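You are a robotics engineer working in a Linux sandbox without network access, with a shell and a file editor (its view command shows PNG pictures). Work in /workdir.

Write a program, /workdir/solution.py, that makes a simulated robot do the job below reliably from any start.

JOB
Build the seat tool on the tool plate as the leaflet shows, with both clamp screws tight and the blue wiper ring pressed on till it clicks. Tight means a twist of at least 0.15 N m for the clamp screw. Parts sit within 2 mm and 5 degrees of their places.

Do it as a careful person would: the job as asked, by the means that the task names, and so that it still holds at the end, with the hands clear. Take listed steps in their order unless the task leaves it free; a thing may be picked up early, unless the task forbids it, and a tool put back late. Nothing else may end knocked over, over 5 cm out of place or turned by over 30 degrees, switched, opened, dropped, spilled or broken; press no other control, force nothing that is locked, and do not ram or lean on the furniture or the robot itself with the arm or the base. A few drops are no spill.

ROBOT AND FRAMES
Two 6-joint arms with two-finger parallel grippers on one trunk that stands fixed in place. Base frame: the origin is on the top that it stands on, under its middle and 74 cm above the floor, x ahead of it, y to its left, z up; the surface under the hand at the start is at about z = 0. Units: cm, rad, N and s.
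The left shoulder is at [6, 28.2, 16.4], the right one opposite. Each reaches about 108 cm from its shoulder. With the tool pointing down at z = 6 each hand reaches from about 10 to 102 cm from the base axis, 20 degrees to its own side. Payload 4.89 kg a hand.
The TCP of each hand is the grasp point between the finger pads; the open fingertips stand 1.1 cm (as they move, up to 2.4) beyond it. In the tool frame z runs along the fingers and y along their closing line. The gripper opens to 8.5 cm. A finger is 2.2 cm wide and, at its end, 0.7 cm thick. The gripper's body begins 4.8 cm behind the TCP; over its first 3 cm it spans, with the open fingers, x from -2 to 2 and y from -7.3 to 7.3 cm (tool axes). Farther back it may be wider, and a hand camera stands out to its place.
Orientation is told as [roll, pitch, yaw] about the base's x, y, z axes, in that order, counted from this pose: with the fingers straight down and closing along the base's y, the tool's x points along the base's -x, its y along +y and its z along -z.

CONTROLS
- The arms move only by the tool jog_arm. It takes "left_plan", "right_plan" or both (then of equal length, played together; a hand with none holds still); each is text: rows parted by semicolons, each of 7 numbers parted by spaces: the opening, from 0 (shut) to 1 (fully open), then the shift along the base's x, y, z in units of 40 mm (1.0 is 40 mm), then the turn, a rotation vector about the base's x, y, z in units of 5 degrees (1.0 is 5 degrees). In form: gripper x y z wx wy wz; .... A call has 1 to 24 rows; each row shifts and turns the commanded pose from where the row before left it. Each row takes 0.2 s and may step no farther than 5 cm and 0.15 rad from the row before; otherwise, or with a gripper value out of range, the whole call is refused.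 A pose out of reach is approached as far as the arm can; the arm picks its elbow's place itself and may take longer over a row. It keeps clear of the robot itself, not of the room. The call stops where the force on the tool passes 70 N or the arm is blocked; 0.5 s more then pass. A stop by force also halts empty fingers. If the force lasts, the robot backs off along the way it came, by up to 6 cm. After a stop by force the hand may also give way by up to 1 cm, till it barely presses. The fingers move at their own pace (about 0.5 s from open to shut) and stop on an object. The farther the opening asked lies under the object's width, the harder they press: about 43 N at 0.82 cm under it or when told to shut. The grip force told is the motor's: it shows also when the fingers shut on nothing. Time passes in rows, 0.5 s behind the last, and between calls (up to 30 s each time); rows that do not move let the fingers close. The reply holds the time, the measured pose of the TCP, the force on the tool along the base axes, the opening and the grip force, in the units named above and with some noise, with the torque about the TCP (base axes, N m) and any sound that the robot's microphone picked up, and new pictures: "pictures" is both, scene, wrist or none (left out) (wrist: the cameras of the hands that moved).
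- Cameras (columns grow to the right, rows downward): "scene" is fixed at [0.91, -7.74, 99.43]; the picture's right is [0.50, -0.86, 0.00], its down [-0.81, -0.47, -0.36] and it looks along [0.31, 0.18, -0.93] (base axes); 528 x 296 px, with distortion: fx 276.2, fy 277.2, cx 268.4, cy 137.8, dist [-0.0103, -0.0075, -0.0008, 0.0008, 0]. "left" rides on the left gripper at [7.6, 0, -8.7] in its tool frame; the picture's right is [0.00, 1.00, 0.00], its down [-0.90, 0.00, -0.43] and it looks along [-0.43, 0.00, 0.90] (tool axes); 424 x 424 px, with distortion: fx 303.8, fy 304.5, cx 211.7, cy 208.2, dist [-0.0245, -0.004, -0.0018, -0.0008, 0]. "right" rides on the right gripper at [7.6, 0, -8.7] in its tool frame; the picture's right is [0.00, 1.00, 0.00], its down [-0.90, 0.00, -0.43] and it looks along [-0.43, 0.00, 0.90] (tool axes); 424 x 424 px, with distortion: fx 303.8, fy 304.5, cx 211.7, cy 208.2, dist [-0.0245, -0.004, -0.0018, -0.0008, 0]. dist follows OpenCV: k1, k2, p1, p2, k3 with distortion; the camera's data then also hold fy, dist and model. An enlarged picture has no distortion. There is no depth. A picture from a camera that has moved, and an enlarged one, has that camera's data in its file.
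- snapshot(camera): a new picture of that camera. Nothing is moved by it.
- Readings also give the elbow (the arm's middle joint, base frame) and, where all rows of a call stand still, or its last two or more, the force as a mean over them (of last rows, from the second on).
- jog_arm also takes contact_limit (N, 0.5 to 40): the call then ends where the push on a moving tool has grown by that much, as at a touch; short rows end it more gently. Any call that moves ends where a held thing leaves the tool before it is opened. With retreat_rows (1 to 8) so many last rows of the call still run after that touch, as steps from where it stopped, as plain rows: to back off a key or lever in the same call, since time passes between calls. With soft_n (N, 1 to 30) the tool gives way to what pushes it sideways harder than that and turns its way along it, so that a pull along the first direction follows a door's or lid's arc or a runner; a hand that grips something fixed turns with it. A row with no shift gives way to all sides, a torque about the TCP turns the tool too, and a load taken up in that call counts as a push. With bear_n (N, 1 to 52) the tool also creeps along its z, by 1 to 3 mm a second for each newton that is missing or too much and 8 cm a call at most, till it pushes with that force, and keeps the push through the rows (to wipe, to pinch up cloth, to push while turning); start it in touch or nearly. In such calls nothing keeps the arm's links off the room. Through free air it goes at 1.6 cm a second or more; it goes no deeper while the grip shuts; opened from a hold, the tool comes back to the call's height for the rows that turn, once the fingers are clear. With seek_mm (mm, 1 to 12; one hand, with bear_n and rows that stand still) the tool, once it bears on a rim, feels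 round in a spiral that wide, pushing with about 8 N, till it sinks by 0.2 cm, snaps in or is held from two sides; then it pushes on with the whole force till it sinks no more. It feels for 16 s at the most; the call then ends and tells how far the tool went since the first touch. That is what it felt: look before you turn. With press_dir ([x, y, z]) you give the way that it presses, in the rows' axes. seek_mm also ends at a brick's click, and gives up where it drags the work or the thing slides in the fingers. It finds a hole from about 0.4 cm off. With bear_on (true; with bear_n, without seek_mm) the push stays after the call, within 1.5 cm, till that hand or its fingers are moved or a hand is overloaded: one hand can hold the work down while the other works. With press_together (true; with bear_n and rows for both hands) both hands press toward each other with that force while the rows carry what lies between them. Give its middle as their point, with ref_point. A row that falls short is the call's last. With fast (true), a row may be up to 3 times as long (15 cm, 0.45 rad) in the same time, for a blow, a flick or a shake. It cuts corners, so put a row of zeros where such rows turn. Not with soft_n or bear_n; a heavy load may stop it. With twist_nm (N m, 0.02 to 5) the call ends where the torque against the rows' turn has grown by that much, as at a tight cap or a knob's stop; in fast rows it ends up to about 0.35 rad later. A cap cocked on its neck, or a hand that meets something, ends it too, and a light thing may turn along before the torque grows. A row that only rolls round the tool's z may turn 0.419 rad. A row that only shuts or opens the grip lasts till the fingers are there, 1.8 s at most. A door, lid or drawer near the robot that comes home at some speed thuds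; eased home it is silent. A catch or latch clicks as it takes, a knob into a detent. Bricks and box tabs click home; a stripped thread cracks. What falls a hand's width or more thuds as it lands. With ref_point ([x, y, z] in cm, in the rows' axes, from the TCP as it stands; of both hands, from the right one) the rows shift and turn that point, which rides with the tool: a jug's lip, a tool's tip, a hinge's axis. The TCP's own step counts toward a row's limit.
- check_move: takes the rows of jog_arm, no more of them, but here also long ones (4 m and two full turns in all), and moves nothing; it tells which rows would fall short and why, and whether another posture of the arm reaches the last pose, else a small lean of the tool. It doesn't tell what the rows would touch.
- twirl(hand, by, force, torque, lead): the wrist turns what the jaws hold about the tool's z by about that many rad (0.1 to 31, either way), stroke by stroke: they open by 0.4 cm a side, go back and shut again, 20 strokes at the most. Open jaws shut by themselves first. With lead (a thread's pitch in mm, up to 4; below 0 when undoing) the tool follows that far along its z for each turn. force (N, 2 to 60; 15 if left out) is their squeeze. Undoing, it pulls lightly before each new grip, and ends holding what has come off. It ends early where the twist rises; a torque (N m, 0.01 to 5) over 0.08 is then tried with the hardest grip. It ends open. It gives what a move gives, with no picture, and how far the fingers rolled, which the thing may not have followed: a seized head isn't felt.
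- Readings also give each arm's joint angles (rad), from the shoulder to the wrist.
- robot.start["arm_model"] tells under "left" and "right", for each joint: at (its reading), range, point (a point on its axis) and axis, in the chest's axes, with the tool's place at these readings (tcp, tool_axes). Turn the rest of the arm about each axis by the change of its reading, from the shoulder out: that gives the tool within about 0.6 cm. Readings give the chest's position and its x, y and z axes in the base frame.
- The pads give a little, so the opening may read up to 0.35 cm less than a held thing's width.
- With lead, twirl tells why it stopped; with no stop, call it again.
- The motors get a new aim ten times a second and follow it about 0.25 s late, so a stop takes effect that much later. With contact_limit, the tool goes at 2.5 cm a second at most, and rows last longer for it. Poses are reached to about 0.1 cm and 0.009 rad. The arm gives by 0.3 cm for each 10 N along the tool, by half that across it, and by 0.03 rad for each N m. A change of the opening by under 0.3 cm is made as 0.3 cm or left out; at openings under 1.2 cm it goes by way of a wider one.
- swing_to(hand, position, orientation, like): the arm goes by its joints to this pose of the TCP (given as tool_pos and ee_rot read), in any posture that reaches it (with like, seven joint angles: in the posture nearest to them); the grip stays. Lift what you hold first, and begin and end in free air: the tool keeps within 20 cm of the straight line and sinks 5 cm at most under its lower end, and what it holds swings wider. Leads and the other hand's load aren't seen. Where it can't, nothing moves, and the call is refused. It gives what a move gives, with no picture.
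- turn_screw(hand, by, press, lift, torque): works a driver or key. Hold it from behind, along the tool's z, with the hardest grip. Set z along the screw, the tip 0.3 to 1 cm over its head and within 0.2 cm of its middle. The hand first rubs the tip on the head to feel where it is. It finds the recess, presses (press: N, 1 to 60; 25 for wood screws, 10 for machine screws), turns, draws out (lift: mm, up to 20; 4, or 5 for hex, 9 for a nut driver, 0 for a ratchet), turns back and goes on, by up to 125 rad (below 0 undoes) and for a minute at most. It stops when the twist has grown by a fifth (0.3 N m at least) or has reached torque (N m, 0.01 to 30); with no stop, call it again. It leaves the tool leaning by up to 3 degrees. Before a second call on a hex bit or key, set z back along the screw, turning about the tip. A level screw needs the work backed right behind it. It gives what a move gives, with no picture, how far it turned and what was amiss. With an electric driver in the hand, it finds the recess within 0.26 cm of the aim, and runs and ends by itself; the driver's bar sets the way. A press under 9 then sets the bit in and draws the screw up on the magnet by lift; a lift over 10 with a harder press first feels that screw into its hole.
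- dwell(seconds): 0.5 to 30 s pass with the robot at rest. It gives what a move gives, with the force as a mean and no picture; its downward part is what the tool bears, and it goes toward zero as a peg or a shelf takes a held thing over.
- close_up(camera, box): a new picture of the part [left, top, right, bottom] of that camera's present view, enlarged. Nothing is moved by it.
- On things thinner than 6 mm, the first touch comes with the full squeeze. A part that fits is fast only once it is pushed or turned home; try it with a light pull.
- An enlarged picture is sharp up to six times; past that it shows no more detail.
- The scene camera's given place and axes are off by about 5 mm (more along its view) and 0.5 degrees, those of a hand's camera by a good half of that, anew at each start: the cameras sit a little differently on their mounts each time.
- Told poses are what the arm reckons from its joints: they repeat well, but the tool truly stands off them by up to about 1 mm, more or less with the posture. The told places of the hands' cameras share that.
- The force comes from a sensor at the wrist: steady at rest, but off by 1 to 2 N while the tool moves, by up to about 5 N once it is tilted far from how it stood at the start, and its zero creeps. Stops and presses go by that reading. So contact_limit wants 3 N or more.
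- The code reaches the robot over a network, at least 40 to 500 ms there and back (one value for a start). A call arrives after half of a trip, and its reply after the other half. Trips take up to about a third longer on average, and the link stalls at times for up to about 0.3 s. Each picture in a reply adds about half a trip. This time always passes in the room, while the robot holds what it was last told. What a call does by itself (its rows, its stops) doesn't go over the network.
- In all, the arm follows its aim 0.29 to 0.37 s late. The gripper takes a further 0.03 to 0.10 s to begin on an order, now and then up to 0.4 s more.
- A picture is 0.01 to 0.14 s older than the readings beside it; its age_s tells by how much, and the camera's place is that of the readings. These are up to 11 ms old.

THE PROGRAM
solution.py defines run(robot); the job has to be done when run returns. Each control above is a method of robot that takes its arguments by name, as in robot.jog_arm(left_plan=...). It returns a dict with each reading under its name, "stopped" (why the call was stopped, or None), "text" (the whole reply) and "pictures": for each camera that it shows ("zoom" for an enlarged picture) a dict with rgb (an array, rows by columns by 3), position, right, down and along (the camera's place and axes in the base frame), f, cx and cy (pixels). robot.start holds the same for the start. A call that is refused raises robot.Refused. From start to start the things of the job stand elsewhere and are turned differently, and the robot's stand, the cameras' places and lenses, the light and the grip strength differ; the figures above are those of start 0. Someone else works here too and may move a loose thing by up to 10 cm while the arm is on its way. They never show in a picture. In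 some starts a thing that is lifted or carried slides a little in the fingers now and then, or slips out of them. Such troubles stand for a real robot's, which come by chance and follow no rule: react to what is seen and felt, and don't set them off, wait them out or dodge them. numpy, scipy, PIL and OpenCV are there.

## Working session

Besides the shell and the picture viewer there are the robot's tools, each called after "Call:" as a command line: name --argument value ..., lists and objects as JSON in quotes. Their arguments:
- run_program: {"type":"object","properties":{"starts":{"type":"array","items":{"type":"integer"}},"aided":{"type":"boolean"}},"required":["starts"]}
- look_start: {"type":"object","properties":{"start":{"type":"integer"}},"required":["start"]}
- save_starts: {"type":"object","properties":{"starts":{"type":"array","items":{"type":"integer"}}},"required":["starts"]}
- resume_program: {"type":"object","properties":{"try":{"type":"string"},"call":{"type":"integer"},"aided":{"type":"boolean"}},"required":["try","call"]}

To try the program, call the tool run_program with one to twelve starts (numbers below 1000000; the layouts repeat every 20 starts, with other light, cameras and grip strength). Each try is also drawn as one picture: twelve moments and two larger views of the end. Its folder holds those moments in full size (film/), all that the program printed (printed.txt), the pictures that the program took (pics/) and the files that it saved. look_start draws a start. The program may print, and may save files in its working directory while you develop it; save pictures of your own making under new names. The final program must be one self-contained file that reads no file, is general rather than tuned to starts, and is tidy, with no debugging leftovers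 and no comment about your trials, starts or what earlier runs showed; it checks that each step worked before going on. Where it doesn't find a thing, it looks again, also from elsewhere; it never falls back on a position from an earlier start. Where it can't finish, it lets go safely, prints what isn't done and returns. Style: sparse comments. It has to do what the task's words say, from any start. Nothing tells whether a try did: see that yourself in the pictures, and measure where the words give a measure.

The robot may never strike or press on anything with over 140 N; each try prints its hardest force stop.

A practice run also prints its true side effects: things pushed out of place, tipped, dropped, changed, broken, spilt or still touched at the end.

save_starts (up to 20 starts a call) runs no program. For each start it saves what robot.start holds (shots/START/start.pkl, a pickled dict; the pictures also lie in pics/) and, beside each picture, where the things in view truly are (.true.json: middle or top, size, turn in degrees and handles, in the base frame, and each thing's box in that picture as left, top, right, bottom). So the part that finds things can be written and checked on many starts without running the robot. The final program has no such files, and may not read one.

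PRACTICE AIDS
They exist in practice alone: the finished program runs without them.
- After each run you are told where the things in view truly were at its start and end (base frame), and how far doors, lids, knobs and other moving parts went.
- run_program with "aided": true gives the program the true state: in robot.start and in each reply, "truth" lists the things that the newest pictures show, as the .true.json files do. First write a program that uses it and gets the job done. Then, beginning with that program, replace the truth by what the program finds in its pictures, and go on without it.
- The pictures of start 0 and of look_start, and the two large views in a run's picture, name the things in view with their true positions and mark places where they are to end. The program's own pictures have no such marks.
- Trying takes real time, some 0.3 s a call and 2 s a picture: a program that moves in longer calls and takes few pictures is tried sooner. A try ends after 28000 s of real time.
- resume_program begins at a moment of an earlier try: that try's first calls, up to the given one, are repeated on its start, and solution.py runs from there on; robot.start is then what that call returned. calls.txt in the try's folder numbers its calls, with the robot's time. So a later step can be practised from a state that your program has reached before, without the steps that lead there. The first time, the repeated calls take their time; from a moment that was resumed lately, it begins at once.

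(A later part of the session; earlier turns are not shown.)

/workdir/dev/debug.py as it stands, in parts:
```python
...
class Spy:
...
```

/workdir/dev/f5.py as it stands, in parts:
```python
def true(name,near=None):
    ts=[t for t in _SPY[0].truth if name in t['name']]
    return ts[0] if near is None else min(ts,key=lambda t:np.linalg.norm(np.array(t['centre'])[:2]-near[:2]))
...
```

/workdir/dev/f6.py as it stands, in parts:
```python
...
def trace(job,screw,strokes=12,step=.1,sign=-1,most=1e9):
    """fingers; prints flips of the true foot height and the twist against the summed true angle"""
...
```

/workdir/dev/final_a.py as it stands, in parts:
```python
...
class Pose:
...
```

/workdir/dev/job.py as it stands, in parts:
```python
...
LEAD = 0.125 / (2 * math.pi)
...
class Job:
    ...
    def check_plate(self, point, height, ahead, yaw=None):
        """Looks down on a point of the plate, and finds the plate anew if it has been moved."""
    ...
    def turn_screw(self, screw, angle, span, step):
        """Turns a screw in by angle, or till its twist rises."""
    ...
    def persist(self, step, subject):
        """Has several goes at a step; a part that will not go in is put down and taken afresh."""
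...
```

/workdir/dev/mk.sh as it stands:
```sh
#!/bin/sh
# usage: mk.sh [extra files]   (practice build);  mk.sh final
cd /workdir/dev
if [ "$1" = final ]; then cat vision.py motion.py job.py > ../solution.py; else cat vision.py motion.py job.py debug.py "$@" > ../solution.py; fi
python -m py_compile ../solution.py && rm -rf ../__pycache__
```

```bash
cd /workdir; cat dev/motion.py
```

```text
# ---------------------------------------------------------------- arms

class Trouble(Exception):
    """A step that did not work."""


class Blocked(Trouble):
    """A move that fell short."""


OPEN = 8.5
STILL = [(np.zeros(3), np.zeros(3))]


def fingertip(gap):
    """How far the fingertips stand beyond the TCP at this opening."""
    return 1.1 + math.sqrt(5.75 ** 2 - (3.7 - (OPEN - gap) / 2) ** 2) - 4.4


def aimed(yaw, pitch=0.0, roll=0.0):
    return Rotation.from_euler("xyz", [roll, pitch, yaw]).as_matrix()


def finger_boxes(gap):
    """Pads, links and knuckles as boxes (low corner, high corner) in the hand's frame."""
    y, z = gap / 2, -fingertip(gap)
    boxes = np.array([[(-1.1, y, z), (1.1, y + 0.75, z + 3.8)],
                      [(-1.0, y + 0.7, z + 1.5), (1.0, y + 1.8, z + 4.0)],
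                      [(-1.5, y + 0.7, z + 4.0), (1.5, y + 2.6, 4.8)]])
    return np.concatenate([boxes, np.sort(boxes * [1, -1, 1], axis=1)])


def hand_boxes(gap):
    """The fingers, their outer links, the palm, the wrist and the camera."""
    y = np.linspace(gap / 2 + 3.05, 6.8, 4)
    links = [[(-1.4, -max(y[i:i + 2]), 4 + 2 * i), (1.4, max(y[i:i + 2]), 6 + 2 * i)] for i in range(3)]
    return np.concatenate([finger_boxes(gap), links, [[(-2, -gap / 2 - 1.5, 4.8), (2, gap / 2 + 1.5, 8)],
                                                      [(-4, -4.5, 7.8), (4, 4.5, 30)],
                                                      [(-10.5, -2.5, 6.5), (0, 2.5, 12)]]])


def box_corners(box):
    return np.array([[box[i, 0], box[j, 1], box[k, 2]] for i, j, k in np.ndindex(2, 2, 2)])


def room(hand, boxes, points):
    """The least distance from the points to the boxes, which ride with the hand."""
    local = hand.inverse()(points)[:, None]
    return np.linalg.norm(np.maximum(np.maximum(boxes[:, 0] - local, local - boxes[:, 1]), 0), axis=2).min()


class Arm:
    """One arm. Its pose is unturned with the fingers down, closing along y, the camera towards -x."""

    def __init__(self, robot, side):
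        self.robot, self.side = robot, side
        self.sign = 1 if side == "left" else -1
        self.base = np.array(robot.start["arm_model"][side]["point"][0][:2])
        self.reply, self.opening, self.sounds = robot.start, OPEN, []
        self.lens = robot.start["pictures"][side]
        self.mount = Pose()
        self.rig = self.pose.inverse() @ View(self.lens, self.mount).told
        self.load, self.grip = None, None

    def reading(self, name):
        return self.reply[f"{self.side}_{name}"]

    @property
    def pose(self):
        return Pose(self.reading("tool_pos"), Rotation.from_euler("xyz", self.reading("ee_rot")).as_matrix())

    @property
    def gap(self):
        return self.reading("finger_gap")

    def facing(self, point):
        """The yaw at which the wrist is in the middle of its range, with the hand over point."""
        out = np.asarray(point)[:2] - self.base
        return math.atan2(out[1], out[0]) + self.sign * math.asin(min(1.0, 13.3 / np.linalg.norm(out)))

    def leans_badly(self, hand):
        """Whether the wrist would come low, or near the leaflet, which stands behind the work."""
        return hand.tilt > 1.0 or max(hand.axis[0], hand.axis[:2] @ unit(self.base - hand.p[:2])) > 0.42

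    def stretch(self, hand):
        """How far the wrist comes towards the end of its reach, or towards the trunk."""
        wrist = hand([0, 0, 27])
        return max(0.0, np.linalg.norm(wrist[:2] - self.base) - 75, 23 - wrist[0])

    def plan(self, rows):
        return {f"{self.side}_plan": ";".join(
            " ".join(f"{v:.5f}" for v in (self.opening / OPEN, *shift / 4, *np.degrees(spin) / 5))
            for shift, spin in rows)}

    def between(self, start, goal, step, spin):
        """Poses from start to goal that turn the way that the wrist has room for."""
        yaws = [self.facing(pose.p) + wrap(pose.yaw - self.facing(pose.p)) for pose in (start, goal)]
        first, last = (turn(-UP * pose.yaw) @ pose.R for pose in (start, goal))
        lean = rotvec(last @ first.T)
        angle = abs(yaws[1] - yaws[0]) + np.linalg.norm(lean)
        n = max(1, math.ceil(np.linalg.norm(goal.p - start.p) / step), math.ceil(angle / spin))
        return [Pose(start.p + t * (goal.p - start.p),
                     turn(UP * (yaws[0] + t * (yaws[1] - yaws[0]))) @ turn(t * lean) @ first)
                for t in np.linspace(0, 1, n + 1)]

    def rows(self, goals, step, spin=0.14):
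        legs = [self.between(a, b, step, spin) for a, b in zip([self.pose] + goals, goals)]
        return [(b.p - a.p, rotvec(b.R @ a.R.T)) for leg in legs for a, b in zip(leg, leg[1:])]

    def jog(self, rows, **options):
        """Plays the rows and tells whether all of them ran."""
        for first in range(0, len(rows), 24):
            self.reply = self.robot.jog_arm(**self.plan(rows[first:first + 24]), **options)
            self.sounds += [line for line in self.reply["text"].split("\n") if line.startswith("heard")]
            if self.reply["stopped"] or "out of reach" in self.reply["text"]:
                return False
        return True

    def grip_gave(self):
        """Whether the last call ended only because the squeeze fell off."""
        if "left the tool" not in (self.reply["stopped"] or ""):
            return False
        self.jog(STILL)
        self.check_load()
        return True

    def check_load(self):
        if self.load and not self.load.held_at(self.gap, self.reading("grasp_force")):
            lost, self.load = self.load, None
            lost.place = self.pose @ self.grip
            raise Trouble(f"the {lost.name} is not in the fingers")

    def way(self, goal, height):
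        """Up to height, across, and down to goal."""
        over = [pose.shifted(UP * max(0.0, height - pose.p[2])) for pose in (self.pose, goal)]
        return [pose for pose, end in zip(over, (self.pose, goal)) if pose.p[2] > end.p[2]] + [goal]

    def move(self, goal, height=0.0, step=3.0):
        for _ in range(4):
            if self.jog(self.rows(self.way(goal, height), step) + STILL):
                return self.check_load()
            if not self.grip_gave():
                break
        raise Blocked(f"the {self.side} arm could not move as planned")

    def settle(self, goal, point=(0, 0, 0), within=0.035):
        """Brings the hand to goal as nearly as the joints allow, judged at a point that rides with it."""
        for _ in range(5):
            off = goal(point) - self.pose(point)
            if np.linalg.norm(off * [1, 1, 0.4]) < within and abs(wrap(goal.yaw - self.pose.yaw)) < 0.006:
                break
            self.move(goal)

    def feel(self, goal, limit, step=0.5):
        """Moves gently towards goal and tells whether it got there without a touch."""
        for _ in range(4):
            if self.jog(self.rows([goal], step), contact_limit=limit):
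                return True
            if not self.grip_gave():
                break
        return False

    def can(self, rows):
        return len(rows) <= 24 and "every row is in reach" in self.robot.check_move(**self.plan(rows))["text"]

    def reaches(self, *goals):
        return self.can(self.rows(list(goals), 15.0, 0.8))

    def fingers(self, opening):
        self.opening = min(OPEN, opening)
        self.jog(STILL * 2)

    def look(self, point, half, past_load=True):
        """An enlarged picture of what lies within half of point."""
        hand = self.pose
        local = (hand @ self.rig @ self.mount).inverse()(point)
        size = self.lens["rgb"].shape[0]
        side = int(np.clip(2 * half * self.lens["f"] / local[2], size / 6, size))
        middle = local[:2] / local[2] * self.lens["f"] + [self.lens["cx"], self.lens["cy"]]
        left, top = (int(np.clip(v - side / 2, 0, size - side)) for v in middle)
        reply = self.robot.close_up(camera=self.side, box=[left, top, left + side, top + side])
        view = View(reply["pictures"]["zoom"], self.mount)
        for box in finger_boxes(self.gap - 0.1):
            view.cover(hand(box_corners(box)))
        if self.load and past_load:
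            view.cover((hand @ self.grip)(self.load.shape.corners))
        return view

    def rise(self, height=40.0):
        self.move(self.pose.shifted(UP * max(0.0, height - self.pose.p[2])))

    def stand_by(self):
        if self.pose.p[2] > 50:
            self.move(Pose([30, self.sign * 22, 60], yaw=-0.3 * self.sign))
        self.rise(22)
        self.move(Pose([36, self.sign * 25, 40], yaw=-0.5 * self.sign))

    def park(self):
        """Folds the arm up high, its shoulder turned away from the trays."""
        self.move(Pose([30, self.sign * 22, 60], yaw=-0.3 * self.sign))
        self.move(Pose([17, self.sign * 17, 66], aimed(-0.3 * self.sign, 0.2)))


def rolling(angle, step=0.41):
    n = max(1, math.ceil(abs(angle) / step))
    return [(np.zeros(3), UP * angle / n)] * n


def over(point, yaw, height, ahead):
    """The hand's pose at a height, that far ahead of point; at 7.6 the camera is right over it."""
    R = aimed(yaw)
    return Pose(np.r_[point[:2], height] + ahead * R[:, 0], R)


def calibrate(sightings):
    """The camera's mount and the plate's pose, from the plate as seen from several sides."""
    marks = np.array([[x, y, PLATE.height] for x in (-7, 0, 7) for y in (-4.5, 4.5)])
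    seen = [view.project(pose(marks)) for view, pose in sightings]
    first = sightings[0][1]

    def solved(x):
        return Pose(x[:3], turn(x[3:6])), Pose(x[6:9], yaw=x[9])

    def misses(x):
        mount, plate = solved(x)
        off = [(view.project(plate(marks), view.told @ mount) - pixels).ravel() / view.scale(plate.p)
               for (view, _), pixels in zip(sightings, seen)]
        return np.concatenate([np.concatenate(off) / 0.03, x[:3] / 0.4, x[3:6] / 0.008, x[8:9] / 0.04])
    result = least_squares(misses, np.r_[np.zeros(6), first.p[:2], 0, first.yaw], x_scale="jac")
    return (*solved(result.x), 0.03 * abs(result.fun[:-7]).max())
```

Call:
resume_program --try "048_start18" --call 476 --aided true

```text
start 18: the program ran to its end; ended at 949 s after 180 calls; force stops 0; side effects: tool key is still touched; picture: runs/049_start18/film.png
truly, at the start (base frame, cm): tool plate middle [29.3, 6.8, 1.4], turned 32.0 degrees; bronze guide bush middle [28.6, 25.8, 3.0], turned -90.0 degrees; oval clamp middle [21.6, 33.8, 1.8], turned -90.0 degrees; seat mandrel middle [28.5, -9.1, 4.4], turned -91.0 degrees; brass setting ring middle [21.6, -17.0, 1.6], turned -91.0 degrees; blue wiper ring middle [21.7, -9.0, 1.0], turned -91.0 degrees; seat tool leaflet middle [54.0, 1.7, 13.3], turned -82.0 degrees; yellow hex key middle [29.0, 35.4, 6.2], turned -90.0 degrees; mandrel tray middle [25.0, -13.0, 1.0], turned -91.0 degrees
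truly, at the end (base frame, cm): tool plate middle [29.3, 6.8, 1.4], turned 32.0 degrees; bronze guide bush middle [29.3, 6.8, 3.3], turned -49.0 degrees; oval clamp middle [29.3, 6.9, 3.8], turned -149.0 degrees; seat mandrel middle [28.5, -9.1, 4.4], turned -91.0 degrees; brass setting ring middle [21.6, -17.0, 1.6], turned -91.0 degrees; clamp screw middle [26.0, 4.7, 3.6], turned 180.0 degrees; blue wiper ring middle [21.7, -9.0, 1.0], turned -91.0 degrees; yellow hex key middle [26.1, 4.8, 12.3], turned -127.0 degrees; mandrel tray middle [25.0, -13.0, 1.0], turned -91.0 degrees; seat tool leaflet middle [54.0, 1.7, 13.3], turned -82.0 degrees; bush tray middle [25.0, 31.0, 2.4], turned -90.0 degrees
key 0.7325732984374349 [29.07 35.22 0.47 y-90.1 t1.0] {'name': 'yellow hex key', 'centre': [29.0, 35.4, 6.2], 'size': [8.4, 1.6, 11.4], 'yaw': -90.0, 'tilt': 0, 'foot_top_z': [0.5, 11.9]}
gap 1.59
into turned: 0.157 -144.0 clamp -149.0
first  tighten from 0.00 -3:0.03/-144 -4:0.03/-144 -6:0.17/-144 -7:0.41/-144 -8:0.61/-144 -9:0.78/-145
into turned: 0.157 -155.0 clamp -148.0
second tighten from -0.01 -4:0.03/-155 -5:0.05/-155 -6:0.28/-155 -7:0.35/-156 -8:0.33/-157 -10:0.39/-158 -10:0.36/-159 -12:0.37/-160 -13:0.40/-161 -14:0.38/-162 -15:0.41/-163 -16:0.43/-164 -18:0.39/-166 -18:0.43/-166 -20:0.47/-168 -21:0.48/-169 -22:0.42/-170 -23:0.48/-171 -24:0.51/-172 -25:0.47/-173 -26:0.49/-174 -28:0.55/-175 -29:0.51/-176 -30:0.57/-177 -31:0.55/-179 -32:0.59/-180 -33:0.62/179
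into turned: 0.017 | stopped: the twist has grown -145.0 clamp -149.0
first  undo from 0.04 16:0.13/-145 17:0.35/-144 18:0.51/-144 19:0.69/-144 20:0.80/-144
first  tighten from -0.80 -0:-0.47/-144 -1:-0.23/-144 -2:-0.05/-144 -18:0.03/-144 -19:0.17/-144 -20:0.43/-144 -21:0.54/-144 -21:0.77/-144
into turned: 0.0 | stopped: the twist has grown 178.0 clamp -149.0
second undo from 0.19 1:-0.03/178 12:0.04/178 13:0.14/178 15:0.34/178 15:0.46/178 17:0.46/180 18:0.43/-179
second tighten from -0.43 -1:-0.11/-179 -2:-0.03/-179 -16:0.10/-179 -16:0.33/-179 -17:0.47/-179 -18:0.59/-180 -19:0.66/180
```

```bash
cd /workdir; ls runs | head -80; for r in 009 010 011; do echo == $r; grep -i -n "screw\|oval" runs/${r}_*/printed.txt | cut -c1-260 | tail -14; done
```

```text
002_start0
003_start0
004_start0
005_start0
006_start0
007_start0
008_start0
009_start0
010_start0
011_start0
012_start0
013_start0
014_start0
015_start0
016_start0
017_start0
018_start0
019_start0
020_start0
021_start0
022_start0
023_start1
023_start11
023_start15
023_start9
024_start1
024_start11
024_start15
024_start9
025_start10
025_start12
025_start13
025_start14
025_start16
025_start2
025_start3
025_start4
025_start5
025_start6
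025_start7
025_start8
026_start17
026_start18
026_start19
026_start20
026_start21
026_start22
026_start26
026_start30
026_start31
026_start32
026_start34
026_start35
027_start17
027_start32
027_start6
028_start1
028_start2
028_start3
028_start4
029_start1
029_start3
029_start4
029_start5
030_start1
030_start3
030_start4
030_start5
031_start1
031_start3
031_start4
031_start5
032_start1
032_start10
032_start4
032_start5
032_start7
032_start8
033_start12
033_start13
== 009
7:   #21 t262 turn_screw {'by': 60, 'press': 10, 'lift': 5, 'torque': 0.3} [22.68, 6.87, 17.0] F [-0.4, 0.3, -1.3] M [-0.05, -0.06, -0.01] gap 1.6 42.6 turned: 14.765
9:   #23 t312 turn_screw {'by': 60, 'press': 10, 'lift': 5, 'torque': 0.3} [22.71, 7.01, 16.79] F [-0.6, 0.9, -0.3] M [-0.15, -0.1, -0.02] gap 1.6 42.3 turned: 11.589
11:   #25 t372 turn_screw {'by': 60, 'press': 10, 'lift': 5, 'torque': 0.3} [22.73, 6.82, 16.4] F [-0.1, 0.9, 0.0] M [-0.08, -0.02, -0.02] gap 1.6 43.1 turned: 9.931 | stopped: the twist has grown
15:   #35 t428 turn_screw {'by': 60, 'press': 10, 'lift': 5, 'torque': 0.3} [19.45, -0.11, 17.0] F [-0.9, 0.7, 0.0] M [-0.08, -0.12, -0.01] gap 1.6 42.4 turned: 4.939 | stopped: the twist has grown
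== 010
4:{'name': 'oval clamp', 'centre': [21.0, 3.4, 3.9], 'size': [10.1, 5.7, 1.0], 'yaw': -115.0, 'tilt': 3, 'foot_top_z': [3.2, 4.7]}
6:{'name': 'clamp screw', 'centre': [22.7, 6.9, 3.6], 'size': [1.3, 1.3, 3.0], 'yaw': -143.0, 'tilt': 0, 'foot_top_z': [2.1, 5.1]}
7:{'name': 'clamp screw', 'centre': [19.3, -0.1, 4.0], 'size': [1.3, 1.3, 3.0], 'yaw': 34.0, 'tilt': 0, 'foot_top_z': [2.5, 5.5]}
== 011
1:      truth [('clamp', [21.0, 3.4, 3.8], -115.0, 0), ('screw', [22.7, 6.9, 4.2], -24.0, 0), ('screw', [19.3, -0.1, 4.2], -25.0, 0), ('x key', [22.7, 6.9, 11.8], -124.0, 0)]
5:   #22 t260 turn_screw {'by': 3, 'press': 10, 'lift': 5, 'torque': 0.3} [22.76, 7.01, 17.02] F [-0.4, 0.0, -0.4] M [-0.01, -0.03, 0.0] gap 1.6 43.4 turned: 2.967
7:      truth [('clamp', [21.0, 3.4, 3.8], -115.0, 0), ('screw', [22.7, 6.9, 4.2], 167.0, 0), ('screw', [19.3, -0.1, 4.2], -25.0, 0), ('x key', [22.7, 6.9, 11.0], -74.0, 0)]
9:   #32 t324 turn_screw {'by': 20, 'press': 10, 'lift': 5, 'torque': 0.3} [22.69, 6.9, 17.25] F [-0.4, 0.0, -1.4] M [-0.03, -0.09, -0.01] gap 1.6 43.5 turned: 14.94
11:      truth [('clamp', [21.0, 3.4, 3.8], -115.0, 0), ('screw', [22.7, 6.9, 3.9], 42.0, 0), ('screw', [19.3, -0.1, 4.2], -25.0, 0), ('x key', [22.7, 6.9, 11.2], 108.0, 1)]
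13:   #46 t382 turn_screw {'by': 3, 'press': 10, 'lift': 5, 'torque': 0.3} [19.42, -0.09, 17.07] F [-0.2, 0.9, -0.6] M [-0.08, -0.2, -0.04] gap 1.6 42.4 turned: 2.985
15:      truth [('clamp', [21.0, 3.4, 3.8], -115.0, 0), ('screw', [22.7, 6.9, 3.9], 42.0, 0), ('screw', [19.3, -0.1, 4.2], 164.0, 0), ('x key', [19.4, -0.2, 11.0], -75.0, 1)]
17:   #59 t448 turn_screw {'by': 20, 'press': 10, 'lift': 5, 'torque': 0.3} [19.41, -0.15, 18.44] F [-0.1, 0.0, -1.3] M [-0.02, -0.04, 0.0] gap 1.6 42.4 turned: 7.714
19:      truth [('clamp', [21.0, 3.4, 3.8], -115.0, 0), ('screw', [22.7, 6.9, 3.9], 42.0, 0), ('screw', [19.3, -0.1, 4.0], -79.0, 0), ('x key', [19.3, 0.0, 11.4], 99.0, 1)]
```

```bash
cd /workdir; for r in 047 048; do echo == $r; cat runs/${r}_*/printed.txt | cut -c1-1200; done
```

```text
== 047
first  start 177 foot 2.3 <FOOT 2.2 at -239> <FOOT 2.1 at -528> -653:0.09 -657:0.22 -659:0.25 END -659 yaw -122 [(-90.0, 0, [1.3, 2.3])]
second start 156 foot 2.2 <FOOT 2.1 at -158> -283:0.13 -286:0.22 -289:0.25 END -289 yaw -133 [(-90.0, 0, [1.3, 2.3])]
== 048
first  start -121 foot 2.2 <FOOT 2.1 at -170> -371:0.12 -375:0.12 -380:0.14 -381:0.16 -382:0.19 -383:0.18 -384:0.13 -385:0.22 -387:0.18 -389:0.22 -390:0.09 END -387 yaw -148 [(-147.0, 1, [3.3, 4.4])]
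second start 37 foot 2.2 -5:0.07 <FOOT 2.1 at -39> -88:0.09 -94:0.06 -99:0.06 -105:0.06 -110:0.09 -127:0.06 -157:0.09 -163:0.10 -168:0.13 -174:0.13 -179:0.16 -184:0.19 -187:0.16 -190:0.19 -191:0.17 -190:0.11 -191:0.18 -192:0.18 -193:0.09 END -192 yaw -155 [(-149.0, 0, [3.3, 4.3])]
first  start -144 foot 2.1 END 0 yaw -144 [(-149.0, 0, [3.3, 4.3])]
```

```bash
cd /workdir; grep -n "clamp screw" runs/038_start18/log.txt | cut -c1-200 | head -50; ls runs | tail -18; head -c 600 runs/048_start18/calls.txt; for r in 039 040 041 042 043 044 045 046; do echo == $r; cut -c1-700 runs/${r}_*/printed.txt; done
```

```text
6:        T#227 clamp screw [26.   4.7  3.7] turn 27.00 tilt 0
13:        T#230 clamp screw [32.6  8.8  3.7] turn -121.00 tilt 0
18:#233 t344 turn_screw second clamp screw 4.61 5.40 0.41
23:#254 t375 turn_screw first clamp screw 10.00 1.25 0.10
25:#284 t433 turn_screw second clamp screw 10.00 1.25 0.10
27:#294 t447 wring first clamp screw
30:#322 t480 wring second clamp screw
33:#344 t507 wring first clamp screw
36:#363 t530 wring second clamp screw
47:TEST first clamp screw -1 0.25/1.20/0 0.24/1.20/0 0.20/1.24/0 0.20/1.24/0 0.20/1.28/0
48:TEST second clamp screw -1 0.01/1.28/0 0.01/1.28/0 -0.03/1.28/0 -0.04/1.24/0 -0.04/1.24/0 -0.09/1.20/0 -0.08/1.16/0 0.02/1.16/0 0.16/1.16/0 0.27/1.20/0 0.23/1.20/0 0.23/1.24/0 0.19/1.24/0 0.18/1.28
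49:TEST first clamp screw 1 -0.05/1.24/0 -0.09/1.20/0 -0.12/1.20/0 -0.02/1.16/0 0.04/1.16/1 0.10/1.16/2 0.15/1.16/4 0.12/1.16/6
50:TEST second clamp screw 1 0.17/1.28/0 0.16/1.28/0 0.16/1.28/0 0.14/1.32/1 0.13/1.32/1 0.09/1.32/1 0.08/1.32/1 0.08/1.32/1 0.05/1.32/1 0.04/1.28/1 -0.02/1.28/1 0.01/1.28/1 -0.03/1.24/1 -0.06/1.24/1 
034_start111
035_start15
035_start16
035_start18
036_start18
037_start18
038_start18
039_start18
040_start18
041_start18
042_start18
043_start18
044_start18
045_start18
046_start18
047_start18
048_start18
049_start18
1 1.8 s jog_arm
2 3.6 s jog_arm
3 4.7 s jog_arm
4 7.7 s jog_arm
5 8.8 s jog_arm
6 11.6 s jog_arm
7 14.1 s jog_arm
8 16.3 s jog_arm
9 17.4 s jog_arm
10 18.6 s jog_arm
11 18.7 s check_move
12 21.2 s jog_arm
13 21.3 s close_up
14 23.5 s check_move
15 25.9 s jog_arm
16 25.9 s close_up
17 26.4 s check_move
18 29.0 s jog_arm
19 29.1 s close_up
20 29.6 s check_move
21 31.4 s jog_arm
22 31.5 s close_up
23 32.1 s check_move
24 35.2 s jog_arm
25 35.3 s close_up
26 37.0 s jog_arm
27 37.1 s check_move
28 40.6 s jog_arm
29 40.7 s close_up
30 45.2 s check_move
31 47.8 s jog_arm
32 47.9 s close_up
33 48.6 s == 039
first  undo -0.05/1.24/-81 -0.06/1.24/-81 -0.08/1.20/-81 -0.08/1.20/-81 -0.00/1.16/-81 0.02/1.12/-80 0.08/1.16/-80 0.17/1.16/-79 0.09/1.16/-77 0.03/1.16/-74 0.07/1.16/-72 0.15/1.16/-70 0.06/1.16/-68 0.05/1.16/-65 0.01/1.16/-62 0.01/1.16/-60 0.01/1.16/-57 0.03/1.16/-55 0.04/1.16/-52 -0.01/1.16/-50 0.06/1.16/-47 0.07/1.16/-45 -0.01/1.16/-43 0.01/1.16/-41 -0.03/1.16/-38 -0.04/1.16/-36 0.06/1.16/-34
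second undo -0.04/1.24/136 -0.07/1.24/136 -0.08/1.24/136 -0.11/1.20/136 -0.08/1.16/136 -0.00/1.16/136 0.11/1.16/136 0.14/1.16/136 0.23/1.20/136 0.19/1.20/137 0.19/1.24/137 0.17/1.24/137 0.17/1.24/137
first  tighten -0.11/1.20/-30 -0.03/1.16/-29 0.06/1.16/-29 0.07/1.16/-30 0.06/1.16/-32 0.01/1.16/-34 0.02/1.16/-37 -0.01/1.16/-39 -0.03/1.16/-41 0.09/1.16/-43 0.13/1.16/-45 0.04/1.16/-48 0.08/1.16/-50 0.02/1.16/-52 0.09/1.16/-54 0.03/1.16/-56 0.06/1.16/-59 0.13/1.16/-60 0.09/1.16/-63 0.08/1.16/-65 0.09/1.16/-67 0.10/1.16/-69 0.12/1.16/-71 0.11/1.20/-73 0.13/1.20/-75 0.19/1.20/-77 0.16/1.20/-79 0.15/1.20/-80 0.23/1.20/-81 0.23/1.24/-81
first  tighten 0.24/1.16/-81 0.24/1.20/-81 0.24/1.20/-81 0.23/1.24/-81 0.21/1.24/-81
second tighten -0.03/1.24/138 -0.03/1.24/138 -0.06/1.24/138 -0.08/1.20/138 -0.07/1.16/138 0.02/1.16/138 0.13/1.16/138 0.21/1.16/138 0.29/1.20/138 0.21/1.20/138 0.22/1.24/138 0.20/1.24/138
first  tighten 0.24/1.16/-81 0.23/1.20/-81 0.24/1.20/-81 0.21/1.24/-81 0.20/1.24/-81
second tighten -0.03/1.24/138 -0.05/1.24/138 -0.08/1.20/138 -0.08/1.20/138 -0.08/1.16/138 0.03/1.16/138 0.15/1.16/138 0.17/1.16/138 0.23/1.20/138 0.23/1.20/138 0.22/1.24/138 0.20/1.24/138
first  undo -0.06/1.24/-81 -0.06/1.24/-81 -0.07/1.20/-81 -0.10/1.20/-81 -0.01/1.16/-81 0.07/1.12/-80 0.11/1.16/-80 0.12/1.16/-78 0.06/1.16/-76 0.16/1.16/-74 0.13/1.16/-72 0.15/1.16/-70
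second undo 0.21/1.24/138 0.18/1.24/139 0.18/1.24/139
== 040
key 0.7287979938712564 [29.12 35.24 0.46 y-90.1 t1.0] {'name': 'yellow hex key', 'centre': [29.0, 35.4, 6.2], 'size': [8.4, 1.6, 11.4], 'yaw': -90.0, 'tilt': 0, 'foot_top_z': [0.5, 11.9]}
gap 1.59
['tool plate', 'bronze guide bush', 'oval clamp', 'seat mandrel', 'pilot pin', 'brass setting ring', 'clamp screw', 'clamp screw', 'blue wiper ring', 'yellow hex key', 'seat tool leaflet', 'bush tray', 'mandrel tray']
Traceback (most recent call last):
  File "solution.py", line 1608, in run
    into(job,a); kprobe(job,a,-1,90,.6); kprobe(job,a,1,30,.8); kprobe(job,a,-1,90,.6); out_of(job)
    ~~~~^^^^^^^
  File "solution.py", line 1590, in into
    arm.reply=r=_SPY[0].turn_screw(hand='right',by=.05,press=10,lift=0,torque=.1); print('into',extra(r),fmt(arm.pose),true('screw',top)['yaw'],true('key'))
                ~~~~~~~~~~~~~~~~~~^^^^^^^^^^^^^^^^^^^^^^^^^^^^^^^^^^^^^^^^^^^^^^^
  File "solution.py", line 1486, in f
    r=getattr(s._r,name)(**k); s.n+=1; s.t=r.get('time',s.t)
Refused: too small a turn
== 041
key 0.7245731574439748 [29.14 35.23 0.46 y-90.1 t1.0] {'name': 'yellow hex key', 'centre': [29.0, 35.4, 6.2], 'size': [8.4, 1.6, 11.4], 'yaw': -90.0, 'tilt': 0, 'foot_top_z': [0.5, 11.9]}
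gap 1.59
['tool plate', 'bronze guide bush', 'oval clamp', 'seat mandrel', 'pilot pin', 'brass setting ring', 'clamp screw', 'clamp screw', 'blue wiper ring', 'yellow hex key', 'seat tool leaflet', 'bush tray', 'mandrel tray']
into turned: 0.017 | stopped: the twist has grown [32.63 8.83 15.97 y32.3 t0.5] -80.0 {'name': 'yellow hex key', 'centre': [32.6, 8.8, 10.3], 'size': [8.4, 1.6, 11.4], 'yaw': -147.0, 'tilt': 1, 'foot_top_z': [4.6, 16.1]}
first  tighten from 0.09 -1:0.27/-80 -2:0.35/-80 -3:0.44/-81 -3:0.72/-81 0 {'name': 'oval clamp', 'centre': [29.3, 6.8, 3.8], 'size': [10.1, 5.7, 1.0], 'yaw': -150.0, 'tilt': 0, 'foot_top_z': [3.3, 4.3]}
first  undo from 0.72 0:-0.39/-81 1:-0.17/-81 2:-0.01/-81 3:-0.01/-81 4:-0.00/-81 6:-0.00/-80 7:0.01/-80 8:-0.00/-80 9:-0.01/-80 10:-0.01/-80 11:-0.00/-80 13:-0.00/-80 14:0.01/-80 15:0.01/-80 16:-0.01/-80 17:0.01/-80 18:0.03/-80 19:0.15/-80 20:0.23/-79 22:0.22/-78 23:0.19/-77 24:0.14/-76 25:0.14/-74 26:0.13/-73 28:0.13/-72 29:0.13/-71 30:0.10/-70 31:0.17/-69 32:0.07/-67 33:0.06/-66 34:0.06/-65 36:0.05/-64 36:0.05/-63 38:0.05/-62 39:0.04/-61 40:0.05/-59 41:0.09/-58 42:0.11/-57 44:0.08/-56 45:0.03/-55 46:0.03/-53 47:0.08/-53 48:0.09/-51 49:0.05/-50 0 {'name': 'oval clamp', 'centre': [29.3, 6.8, 3.8], 'size': [10.1, 5.7, 1.0], 'yaw': -149.0, 'tilt': 0, 'foot_top_z': [3.3, 4.3]}
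first  tighten from -0.05 -1:-0.01/-50 -2:0.02/-50 -3:0.01/-50 -4:0.00/-50 -6:0.00/-50 -7:0.01/-49 -8:0.00/-49 -9:-0.01/-49 -10:0.00/-49 -12:0.00/-49 -12:0.00/-49 -14:0.02/-49 -15:0.02/-49 -16:0.05/-50 -17:0.08/-51 -18:0.04/-52 -19:0.01/-53 -21:0.09/-54 -21:0.10/-56 -23:0.09/-57 -24:0.04/-58 -25:0.12/-59 -26:0.06/-60 -27:0.08/-61 -29:0.10/-62 -30:0.10/-63 -31:0.13/-64 -32:0.14/-66 -33:0.19/-67 -34:0.15/-68 -36:0.16/-69 -37:0.19/-70 -38:0.16/-71 -39:0.18/-72 -40:0.20/-73 -41:0.22/-74 -42:0.22/-75 -43:0.23/-77 -45:0.25/-78 -46:0.25/-79 -47:0.31/-80 -48:0.42/-81 -48:0.58/-81 -50:0.68/-81 0 {'name': 'oval clamp', 'centre': [29.3, 6.8, 3.8], 'size': [10.1, 5.7, 1.0], 'yaw': -150.0, 'tilt': 0, 'fo
into turned: 0.175 | stopped: the twist has grown [25.88 4.70 15.97 y6.8 t1.3] 134.0 {'name': 'yellow hex key', 'centre': [25.9, 4.7, 10.3], 'size': [8.4, 1.6, 11.4], 'yaw': -173.0, 'tilt': 1, 'foot_top_z': [4.5, 16.1]}
second tighten from 0.06 -1:0.26/134 -2:0.37/134 -3:0.56/134 -3:0.76/134 0 {'name': 'oval clamp', 'centre': [29.3, 6.8, 3.8], 'size': [10.1, 5.7, 1.0], 'yaw': -150.0, 'tilt': 0, 'foot_top_z': [3.3, 4.3]}
second undo from 0.76 0:-0.46/134 1:-0.19/134 2:-0.06/134 3:-0.00/134 4:-0.00/134 5:0.01/134 7:0.01/134 8:-0.00/134 9:-0.00/134 10:-0.00/134 11:0.01/134 12:-0.00/134 13:-0.00/134 15:-0.00/134 16:-0.00/134 17:0.01/134 18:0.02/134 19:0.23/134 20:0.42/134 21:0.56/134 21:0.79/134 23:0.82/134 0 {'name': 'oval clamp', 'centre': [29.3, 6.8, 3.8], 'size': [10.1, 5.7, 1.0], 'yaw': -150.0, 'tilt': 0, 'foot_top_z': [3.3, 4.3]}
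second tighten from -0.82 -1:-0.52/134 -1:-0.39/134 -2:-0.22/134 -3:-0.05/134 -4:0.00/134 -6:-0.01/134 -7:0.00/134 -8:-0.01/134 -9:0.00/134 -10:0.00/134 -11:0.00/134 -13:-0.01/134 -14:-0.01/134 -15:-0.01/134 -16:0.01/134 -17:0.01/134 -18:0.00/134 -19:0.02/134 -20:0.20/134 -21:0.39/134 -22:0.60/134 -23:0.84/134 0 {'name': 'oval clamp', 'centre': [29.3, 6.8, 3.8], 'size': [10.1, 5.7, 1.0], 'yaw': -150.0, 'tilt': 0, 'foot_top_z': [3.3, 4.3]}
== 042
key 0.7341121264765549 [29.17 35.25 0.47 y-90.1 t1.1] {'name': 'yellow hex key', 'centre': [29.0, 35.4, 6.2], 'size': [8.4, 1.6, 11.4], 'yaw': -90.0, 'tilt': 0, 'foot_top_z': [0.5, 11.9]}
gap 1.59
{'name': 'clamp screw', 'centre': [32.6, 8.8, 3.7], 'size': [1.3, 1.3, 3.0], 'yaw': -121.0, 'tilt': 0, 'foot_top_z': [2.2, 5.2]} {'name': 'clamp screw', 'centre': [26.0, 4.7, 3.6], 'size': [1.3, 1.3, 3.0], 'yaw': 133.0, 'tilt': 0, 'foot_top_z': [2.1, 5.1]}
into turned: 0.0 | stopped: the bit has found no recess [25.91 4.45 16.44 y45.5 t1.2] 135.0 {'name': 'yellow hex key', 'centre': [25.9, 4.5, 10.8], 'size': [8.4, 1.6, 11.4], 'yaw': -134.0, 'tilt': 1, 'foot_top_z': [5.0, 16.5]}
second tighten from 0.00 -1:-0.01/135 -2:0.00/135 -3:0.00/135 -5:0.01/135 -6:0.00/135 -7:0.00/135 -8:-0.01/135 -9:0.01/135 -10:0.01/135 -11:0.00/135 -13:0.00/135 -14:0.00/135 -15:0.01/135 -16:0.01/135 -18:0.00/135 -19:0.01/135 -19:0.02/135 -21:0.00/135 -22:0.00/136 -23:0.01/136 -24:0.00/136 -25:0.00/136 -27:0.00/136 -28:-0.01/136 -29:0.00/136 -30:0.00/136 -31:0.01/136 -32:0.00/136 -34:-0.01/136 -34:0.00/136 -36:0.00/136 -37:0.00/136 -38:0.01/136 -39:0.00/137 -40:0.00/137 -41:0.00/137 -43:0.00/137 -44:-0.01/137 -45:0.01/137 -46:0.00/137 -47:0.00/137 -48:0.01/137 -50:0.00/138 -51:0.00/138 -52:0.01/138 -53:0.01/138 -54:0.00/138 -55:0.00/137 -56:0.00/137 -58:0.01/137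 -59:0.00/137 -60:0.02/137 -6
second undo from -0.01 1:0.01/136 2:-0.00/136 3:0.01/136 4:-0.00/136 6:-0.00/136 7:0.01/136 8:-0.00/136 9:0.01/136 10:-0.00/136 12:-0.00/136 12:-0.01/136 14:-0.00/136 15:-0.00/136 16:-0.00/136 17:-0.00/136 18:0.01/136 19:-0.00/136 20:0.01/136 21:-0.00/136 23:0.02/136 24:-0.00/136 25:0.01/136 26:0.01/136 27:0.01/136 28:-0.00/136 30:-0.00/136 31:-0.01/136 32:-0.01/136 33:0.01/136 34:0.01/136 35:0.01/136 36:0.01/136 38:-0.00/136 39:-0.01/136 40:-0.00/136 41:-0.00/136 42:-0.00/136 43:-0.00/136 45:-0.00/136 46:-0.00/136 47:-0.01/136 48:-0.01/136 50:-0.00/136 51:-0.00/136 52:-0.01/136 53:-0.00/136 54:-0.00/136 55:-0.00/136 56:-0.01/136 57:-0.00/136 59:0.01/136 60:-0.00/136 61:0.01/136 62:-0.00/136
second tighten from -0.01 -1:0.00/136 -2:0.00/136 -3:0.00/136 -4:0.00/136 -6:0.00/136 -7:0.00/136 -8:0.01/136 -9:0.00/136 -10:0.00/136 -11:0.01/136 -12:0.00/136 -13:0.00/136 -15:0.00/136 -16:0.00/136 -17:0.01/136 -18:0.01/136 -19:0.00/136 -21:0.01/136 -22:0.00/136 -23:0.00/136 -24:0.00/136 -25:-0.01/136 -27:0.01/136 -28:-0.01/136 -29:0.00/136 -30:0.00/136 -31:0.00/136 -32:0.00/136 -33:0.00/136 -34:0.00/136 -35:0.00/136 -37:0.01/136 -38:0.01/136 -39:-0.01/136 -40:0.00/136 -41:0.00/136 -42:0.01/136 -44:0.00/136 -45:-0.01/136 -46:0.00/136 -47:0.00/136 -48:0.00/136 -49:0.00/136 -50:0.00/136 -51:-0.01/136 -53:0.00/136 -54:0.00/136 -55:0.01/136 -56:0.00/136 -57:0.02/136 -59:0.01/136 -60:0.01/136 -
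== 043
{'name': 'clamp screw', 'centre': [32.6, 8.8, 3.7], 'size': [1.3, 1.3, 3.0], 'yaw': -121.0, 'tilt': 0, 'foot_top_z': [2.2, 5.2]} {'name': 'clamp screw', 'centre': [26.0, 4.7, 3.6], 'size': [1.3, 1.3, 3.0], 'yaw': 133.0, 'tilt': 0, 'foot_top_z': [2.1, 5.1]}
second tighten -0.03/1.24/133 -0.05/1.24/133 -0.10/1.20/134 -0.09/1.16/135 0.01/1.16/136 0.09/1.16/135 0.14/1.16/134 0.10/1.16/133 0.13/1.16/131 0.15/1.16/130 0.14/1.20/128 0.17/1.20/127 0.16/1.20/125 0.17/1.20/125 0.16/1.24/124 0.18/1.24/123 0.17/1.24/122 | clamp -148.0 1 [3.2, 4.4]
second undo -0.01/1.24/125 -0.04/1.24/125 -0.05/1.24/125 -0.06/1.20/125 -0.09/1.20/125 -0.00/1.16/125 0.06/1.12/125 0.08/1.16/126 0.08/1.16/127 0.13/1.16/129 0.13/1.16/131 0.06/1.16/133 0.03/1.16/136 0.08/1.16/138 0.05/1.16/140 0.05/1.16/143 0.05/1.16/145 0.07/1.16/148 0.05/1.16/150 0.04/1.16/152 0.04/1.16/155 | clamp -149.0 1 [3.3, 4.4]
second undo -0.05/1.16/151 0.03/1.16/152 0.03/1.16/154 0.03/1.16/156 0.03/1.16/158 0.02/1.16/160 0.02/1.16/163 0.01/1.16/165 0.02/1.16/167 | clamp -149.0 1 [3.3, 4.4]
second tighten 0.02/1.16/158 0.03/1.16/155 0.03/1.16/153 0.03/1.16/151 0.05/1.16/148 0.05/1.16/146 0.05/1.16/144 0.07/1.16/141 0.06/1.16/139 0.11/1.16/137 0.10/1.16/135 0.11/1.16/134 0.13/1.16/132 0.11/1.16/130 0.15/1.20/128 0.16/1.20/127 0.16/1.20/126 0.15/1.24/125 0.17/1.24/124 0.15/1.24/124 0.17/1.24/123 | clamp -148.0 1 [3.2, 4.4]
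second undo -0.03/1.24/126 -0.04/1.24/126 -0.04/1.20/126 -0.06/1.20/126 -0.03/1.16/126 0.05/1.16/126 0.08/1.16/127 0.09/1.16/128 0.07/1.16/129 0.06/1.16/131 0.08/1.16/134 0.05/1.16/136 0.08/1.16/138 0.05/1.16/141 0.04/1.16/143 0.02/1.16/145 0.03/1.16/148 0.03/1.16/150 0.03/1.16/152 0.04/1.16/155 | clamp -149.0 1 [3.3, 4.4]
second undo -0.06/1.16/153 0.01/1.16/152 0.04/1.16/154 0.03/1.16/156 0.03/1.16/158 0.02/1.16/161 0.02/1.16/163 0.02/1.16/165 0.02/1.16/167 0.04/1.16/170 | clamp -149.0 1 [3.3, 4.4]
== 044
[2.66116641 2.79108359]
[2.3996078  2.70616147] {'name': 'clamp screw', 'centre': [32.7, 8.8, 3.8], 'size': [1.3, 1.3, 3.0], 'yaw': 177.0, 'tilt': 0, 'foot_top_z': [2.3, 5.3]}
[2.13901068 2.67461328] {'name': 'clamp screw', 'centre': [32.7, 8.8, 3.6], 'size': [1.3, 1.3, 3.0], 'yaw': -122.0, 'tilt': 0, 'foot_top_z': [2.1, 5.1]}
first  tighten -0.01/1.24/-122 -0.04/1.24/-122 -0.07/1.20/-122 -0.14/1.20/-122 -0.08/1.16/-122 0.06/1.16/-122 0.14/1.16/-122 0.17/1.16/-122 0.23/1.20/-122 0.23/1.20/-122 0.23/1.24/-122 0.19/1.24/-122 | clamp -90.0 0 [1.3, 2.3]
first  undo -0.04/1.24/-122 -0.03/1.24/-122 -0.06/1.20/-122 -0.10/1.20/-122 -0.03/1.16/-122 0.05/1.12/-122 0.16/1.16/-122 0.10/1.16/-122 0.26/1.20/-122 0.23/1.24/-122 | clamp -90.0 0 [1.3, 2.3]
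first  tighten -0.04/1.24/-122 -0.04/1.24/-122 -0.06/1.20/-122 -0.14/1.20/-122 -0.06/1.16/-122 -0.02/1.16/-122 0.16/1.16/-122 0.19/1.16/-122 0.26/1.20/-122 0.22/1.20/-122 0.22/1.24/-122 0.21/1.24/-122 | clamp -90.0 0 [1.3, 2.3]
first  tighten -0.02/1.24/-122 -0.03/1.24/-122 -0.04/1.20/-122 -0.07/1.20/-122 -0.05/1.16/-122 0.02/1.16/-122 0.16/1.16/-122 0.26/1.16/-122 0.27/1.20/-122 0.26/1.20/-122 0.24/1.24/-122 0.22/1.24/-122 | clamp -90.0 0 [1.3, 2.3]
== 045
[2.1801609  2.71013331] {'name': 'clamp screw', 'centre': [32.7, 8.8, 3.6], 'size': [1.3, 1.3, 3.0], 'yaw': -94.0, 'tilt': 0, 'foot_top_z': [2.1, 5.1]}
first  tighten 0.03/1.16/-84 0.02/1.16/-87 0.02/1.16/-89 0.02/1.16/-91 0.02/1.16/-93 0.02/1.16/-96 0.03/1.16/-98 0.01/1.16/-100 0.01/1.16/-103 0.01/1.16/-105 0.01/1.16/-107 0.02/1.16/-110 0.03/1.16/-112 0.11/1.16/-114 0.16/1.16/-116 0.12/1.16/-117 0.12/1.16/-119 0.26/1.16/-120 0.14/1.20/-121 0.25/1.20/-122 0.25/1.20/-122 0.22/1.24/-122 0.19/1.24/-122 | clamp -90.0 0 [1.3, 2.3]
key 0.7265645786464611 [29.14 35.20 0.47 y-90.1 t1.1] {'name': 'yellow hex key', 'centre': [29.0, 35.4, 6.2], 'size': [8.4, 1.6, 11.4], 'yaw': -90.0, 'tilt': 0, 'foot_top_z': [0.5, 11.9]}
gap 1.59
into turned: 0.0 | stopped: the twist has grown [32.78 8.85 16.03 y47.2 t0.2] -128.0 {'name': 'yellow hex key', 'centre': [32.7, 8.8, 10.3], 'size': [8.4, 1.6, 11.4], 'yaw': -132.0, 'tilt': 0, 'foot_top_z': [4.6, 16.0]}
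first  undo from 0.01 13:0.03/-128 14:0.19/-128 15:0.42/-127 16:0.37/-126 18:0.36/-125 19:0.28/-124 20:0.30/-122 21:0.27/-121 22:0.24/-120 24:0.20/-118 25:0.17/-117 26:0.14/-116 27:0.12/-115 28:0.08/-114 29:0.05/-113
first  tighten from -0.01 -21:0.03/-112 -22:0.05/-113 -23:0.08/-114 -24:0.11/-115 -25:0.13/-116 -26:0.16/-117 -28:0.19/-118 -29:0.21/-119 -30:0.22/-120 -31:0.25/-121 -32:0.30/-122 -33:0.31/-123 -34:0.35/-124 -35:0.35/-125 -37:0.38/-126 -38:0.41/-127 -39:0.41/-129 -40:0.48/-129 -41:0.51/-131
first  undo from 0.51 1:-0.11/-131 18:0.06/-131 19:0.31/-130 21:0.48/-130 22:0.47/-129 23:0.42/-127 24:0.39/-126 25:0.37/-125 26:0.35/-124 28:0.29/-122 29:0.27/-121 30:0.24/-120 31:0.21/-119 32:0.18/-117 34:0.14/-116 35:0.11/-115 36:0.08/-114 37:0.04/-112
first  tighten from -0.01 -17:0.03/-112 -19:0.05/-113 -20:0.08/-114 -21:0.10/-115 -22:0.14/-116
first  undo from 0.14 17:0.10/-116 19:0.11/-115 20:0.08/-113 21:0.04/-112 28:0.03/-104 30:0.03/-102
== 046
key 0.7253967536156117 [29.13 35.23 0.46 y-90.1 t1.0] {'name': 'yellow hex key', 'centre': [29.0, 35.4, 6.2], 'size': [8.4, 1.6, 11.4], 'yaw': -90.0, 'tilt': 0, 'foot_top_z': [0.5, 11.9]}
gap 1.59
into turned: 0.035 | stopped: the twist has grown [32.89 8.88 15.98 y-27.6 t2.2] -81.0 {'name': 'yellow hex key', 'centre': [32.8, 8.9, 10.3], 'size': [8.4, 1.6, 11.4], 'yaw': 153.0, 'tilt': 1, 'foot_top_z': [4.5, 16.1]}
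first  tighten from 0.02 -1:0.09/-81 -1:0.40/-81 -2:0.60/-81 -3:0.73/-81 -4:0.86/-81 -5:0.85/-81 -6:0.88/-81 -7:0.88/-81 -8:0.90/-81 -9:0.92/-81 -10:0.96/-81 -12:0.91/-81 -13:1.01/-81 -14:1.00/-81 -15:1.02/-81 -16:1.08/-81 -17:1.09/-81 -19:1.13/-81 -19:1.13/-81 -21:1.09/-81 -22:1.12/-82 -23:1.11/-82 -24:1.11/-83 -25:1.15/-84 -26:1.11/-84 -27:1.16/-85 -28:1.26/-85 -30:1.11/-86 -31:1.26/-87 -32:1.15/-87 -33:1.19/-88 -34:1.22/-89 -35:1.22/-90 -37:1.20/-91 -38:1.25/-91 -39:1.20/-93 -40:1.25/-94 -41:1.26/-95 -42:1.20/-96 -44:0.99/-97 -44:1.30/-98 -46:1.24/-99 -47:1.39/-100 -48:1.29/-101 -49:1.24/-102 -50:1.23/-103 -52:1.34/-104 -53:1.30/-105 -54:1.27/-106 -55:1.28/-107 -56:1.18/-108 -57:1.23/-109
2.84 {'name': 'oval clamp', 'centre': [29.2, 10.2, 3.8], 'size': [10.1, 5.7, 1.0], 'yaw': 162.0, 'tilt': 0, 'foot_top_z': [3.3, 4.3]} {'name': 'tool plate', 'centre': [29.1, 10.2, 1.4], 'size': [16.0, 10.4, 2.8], 'yaw': -17.0, 'tilt': 0, 'foot_top_z': [0.0, 2.8]}
first  undo from 1.11 0:-0.96/-129 1:-0.78/-129 2:-0.75/-129 3:-0.72/-129 4:-0.92/-129 4:-0.80/-129 6:-0.87/-129 7:-0.79/-129 8:-0.67/-129 9:-0.75/-129 10:-0.63/-129 11:-0.67/-129 12:-0.59/-129 14:-0.61/-129 15:-0.59/-129 16:-0.57/-129 17:-0.57/-129 18:-0.56/-129 19:-0.56/-129 21:-0.54/-129 22:-0.55/-129 23:-0.55/-129 24:-0.51/-129 25:-0.50/-129 26:-0.36/-129 27:-0.15/-129 28:-0.03/-129 44:0.05/-129 45:0.20/-129 46:0.21/-128 48:0.19/-127 49:0.18/-125 50:0.14/-124 51:0.13/-123 52:0.09/-122 53:0.13/-120 55:0.13/-119 56:0.09/-118 57:0.15/-117 58:0.11/-116 59:0.07/-114 60:0.07/-113 62:0.07/-112 63:0.05/-111 64:0.07/-110 65:0.05/-109 66:0.08/-108
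first  tighten from -0.08 -16:0.04/-107 -17:0.08/-107 -18:0.05/-109 -19:0.06/-110 -20:0.08/-111 -21:0.09/-112 -23:0.10/-113 -24:0.13/-114 -25:0.15/-115 -26:0.20/-116 -27:0.19/-118 -29:0.17/-119 -29:0.15/-120 -31:0.17/-121 -32:0.17/-122 -33:0.21/-123 -34:0.20/-124 -35:0.22/-126 -36:0.20/-127 -38:0.27/-128 -39:0.28/-129 -40:0.51/-129 -41:0.74/-129 -42:0.84/-129 -43:0.87/-129 -45:0.85/-129 -46:0.93/-129 -47:0.98/-129 -48:0.97/-129 -49:0.98/-129 -50:0.94/-129 -51:0.98/-129 -52:1.06/-129 -54:1.03/-129 -55:1.09/-129 -56:1.10/-129 -57:1.12/-129 -58:1.15/-129 -59:1.17/-130 -60:1.18/-130 -61:1.16/-130 -63:1.19/-131 -64:1.16/-132 -65:1.31/-133 -67:0.97/-134 -68:1.20/-135 -69:1.19/-135 -69:1.27/-136 -7
into turned: 0.0 | stopped: the bit has found no recess [25.85 4.74 11.33 y58.9 t0.8] -145.0 {'name': 'yellow hex key', 'centre': [25.8, 4.8, 5.7], 'size': [8.4, 1.6, 11.4], 'yaw': -121.0, 'tilt': 1, 'foot_top_z': [-0.1, 11.5]}
into turned: 0.0 | stopped: the bit has found no recess [26.14 4.87 11.32 y40.9 t0.5] -145.0 {'name': 'yellow hex key', 'centre': [26.1, 5.0, 5.7], 'size': [8.4, 1.6, 11.4], 'yaw': -139.0, 'tilt': 1, 'foot_top_z': [-0.1, 11.5]}
into turned: 0.0 | stopped: the bit has found no recess [25.94 4.89 11.33 y73.1 t0.3] -145.0 {'name': 'yellow hex key', 'centre': [25.9, 5.0, 5.7], 'size': [8.4, 1.6, 11.4], 'yaw': -107.0, 'tilt': 1, 'foot_top_z': [-0.1, 11.5]}
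into turned: 0.0 | stopped: the bit has found no recess [25.69 4.56 11.30 y112.9 t0.3] -145.0 {'name': 'yellow hex key', 'centre': [25.7, 4.7, 5.7], 'size': [8.4, 1.6, 11.4], 'yaw': -67.0, 'tilt': 2, 'foot_top_z': [-0.1, 11.5]}
second tighten from 0.00 
1.59 {'name': 'oval clamp', 'centre': [29.7, 11.1, 3.8], 'size': [10.1, 5.7, 1.0], 'yaw': 145.0, 'tilt': 0, 'foot_top_z': [3.3, 4.3]} {'name': 'tool plate', 'centre': [29.6, 11.1, 1.4], 'size': [16.0, 10.4, 2.8], 'yaw': -33.0, 'tilt': 0, 'foot_top_z': [0.0, 2.8]}
second undo from 0.00 
second tighten from -0.01 
```

```bash
cd /workdir
cat > dev/f4.py <<'EOF'
def run(robot):
    spy=Spy(robot); job=Job(spy); arm=job.arm; job.clamp.seat=Pose((0,0,2.8)); s=job.screws[0]
    for step in ((job.take_over,job.right),(job.install,job.clamp),(job.install,s)): job.persist(*step)
    job.turn_screw(s,.5/LEAD,5.4,.41)
    for k in range(3):
        job.check_plate([0,0,4],11,2); t=true('screw'); print(t,true('oval'))
        s.place=Pose(np.r_[s.place.p[:2],t['foot_top_z'][0]]); job.persist(lambda _: trace(job,s,strokes=12,step=.2),None)
EOF
dev/mk.sh f3.py f5.py f6.py f4.py
```

```text
(no output)
```

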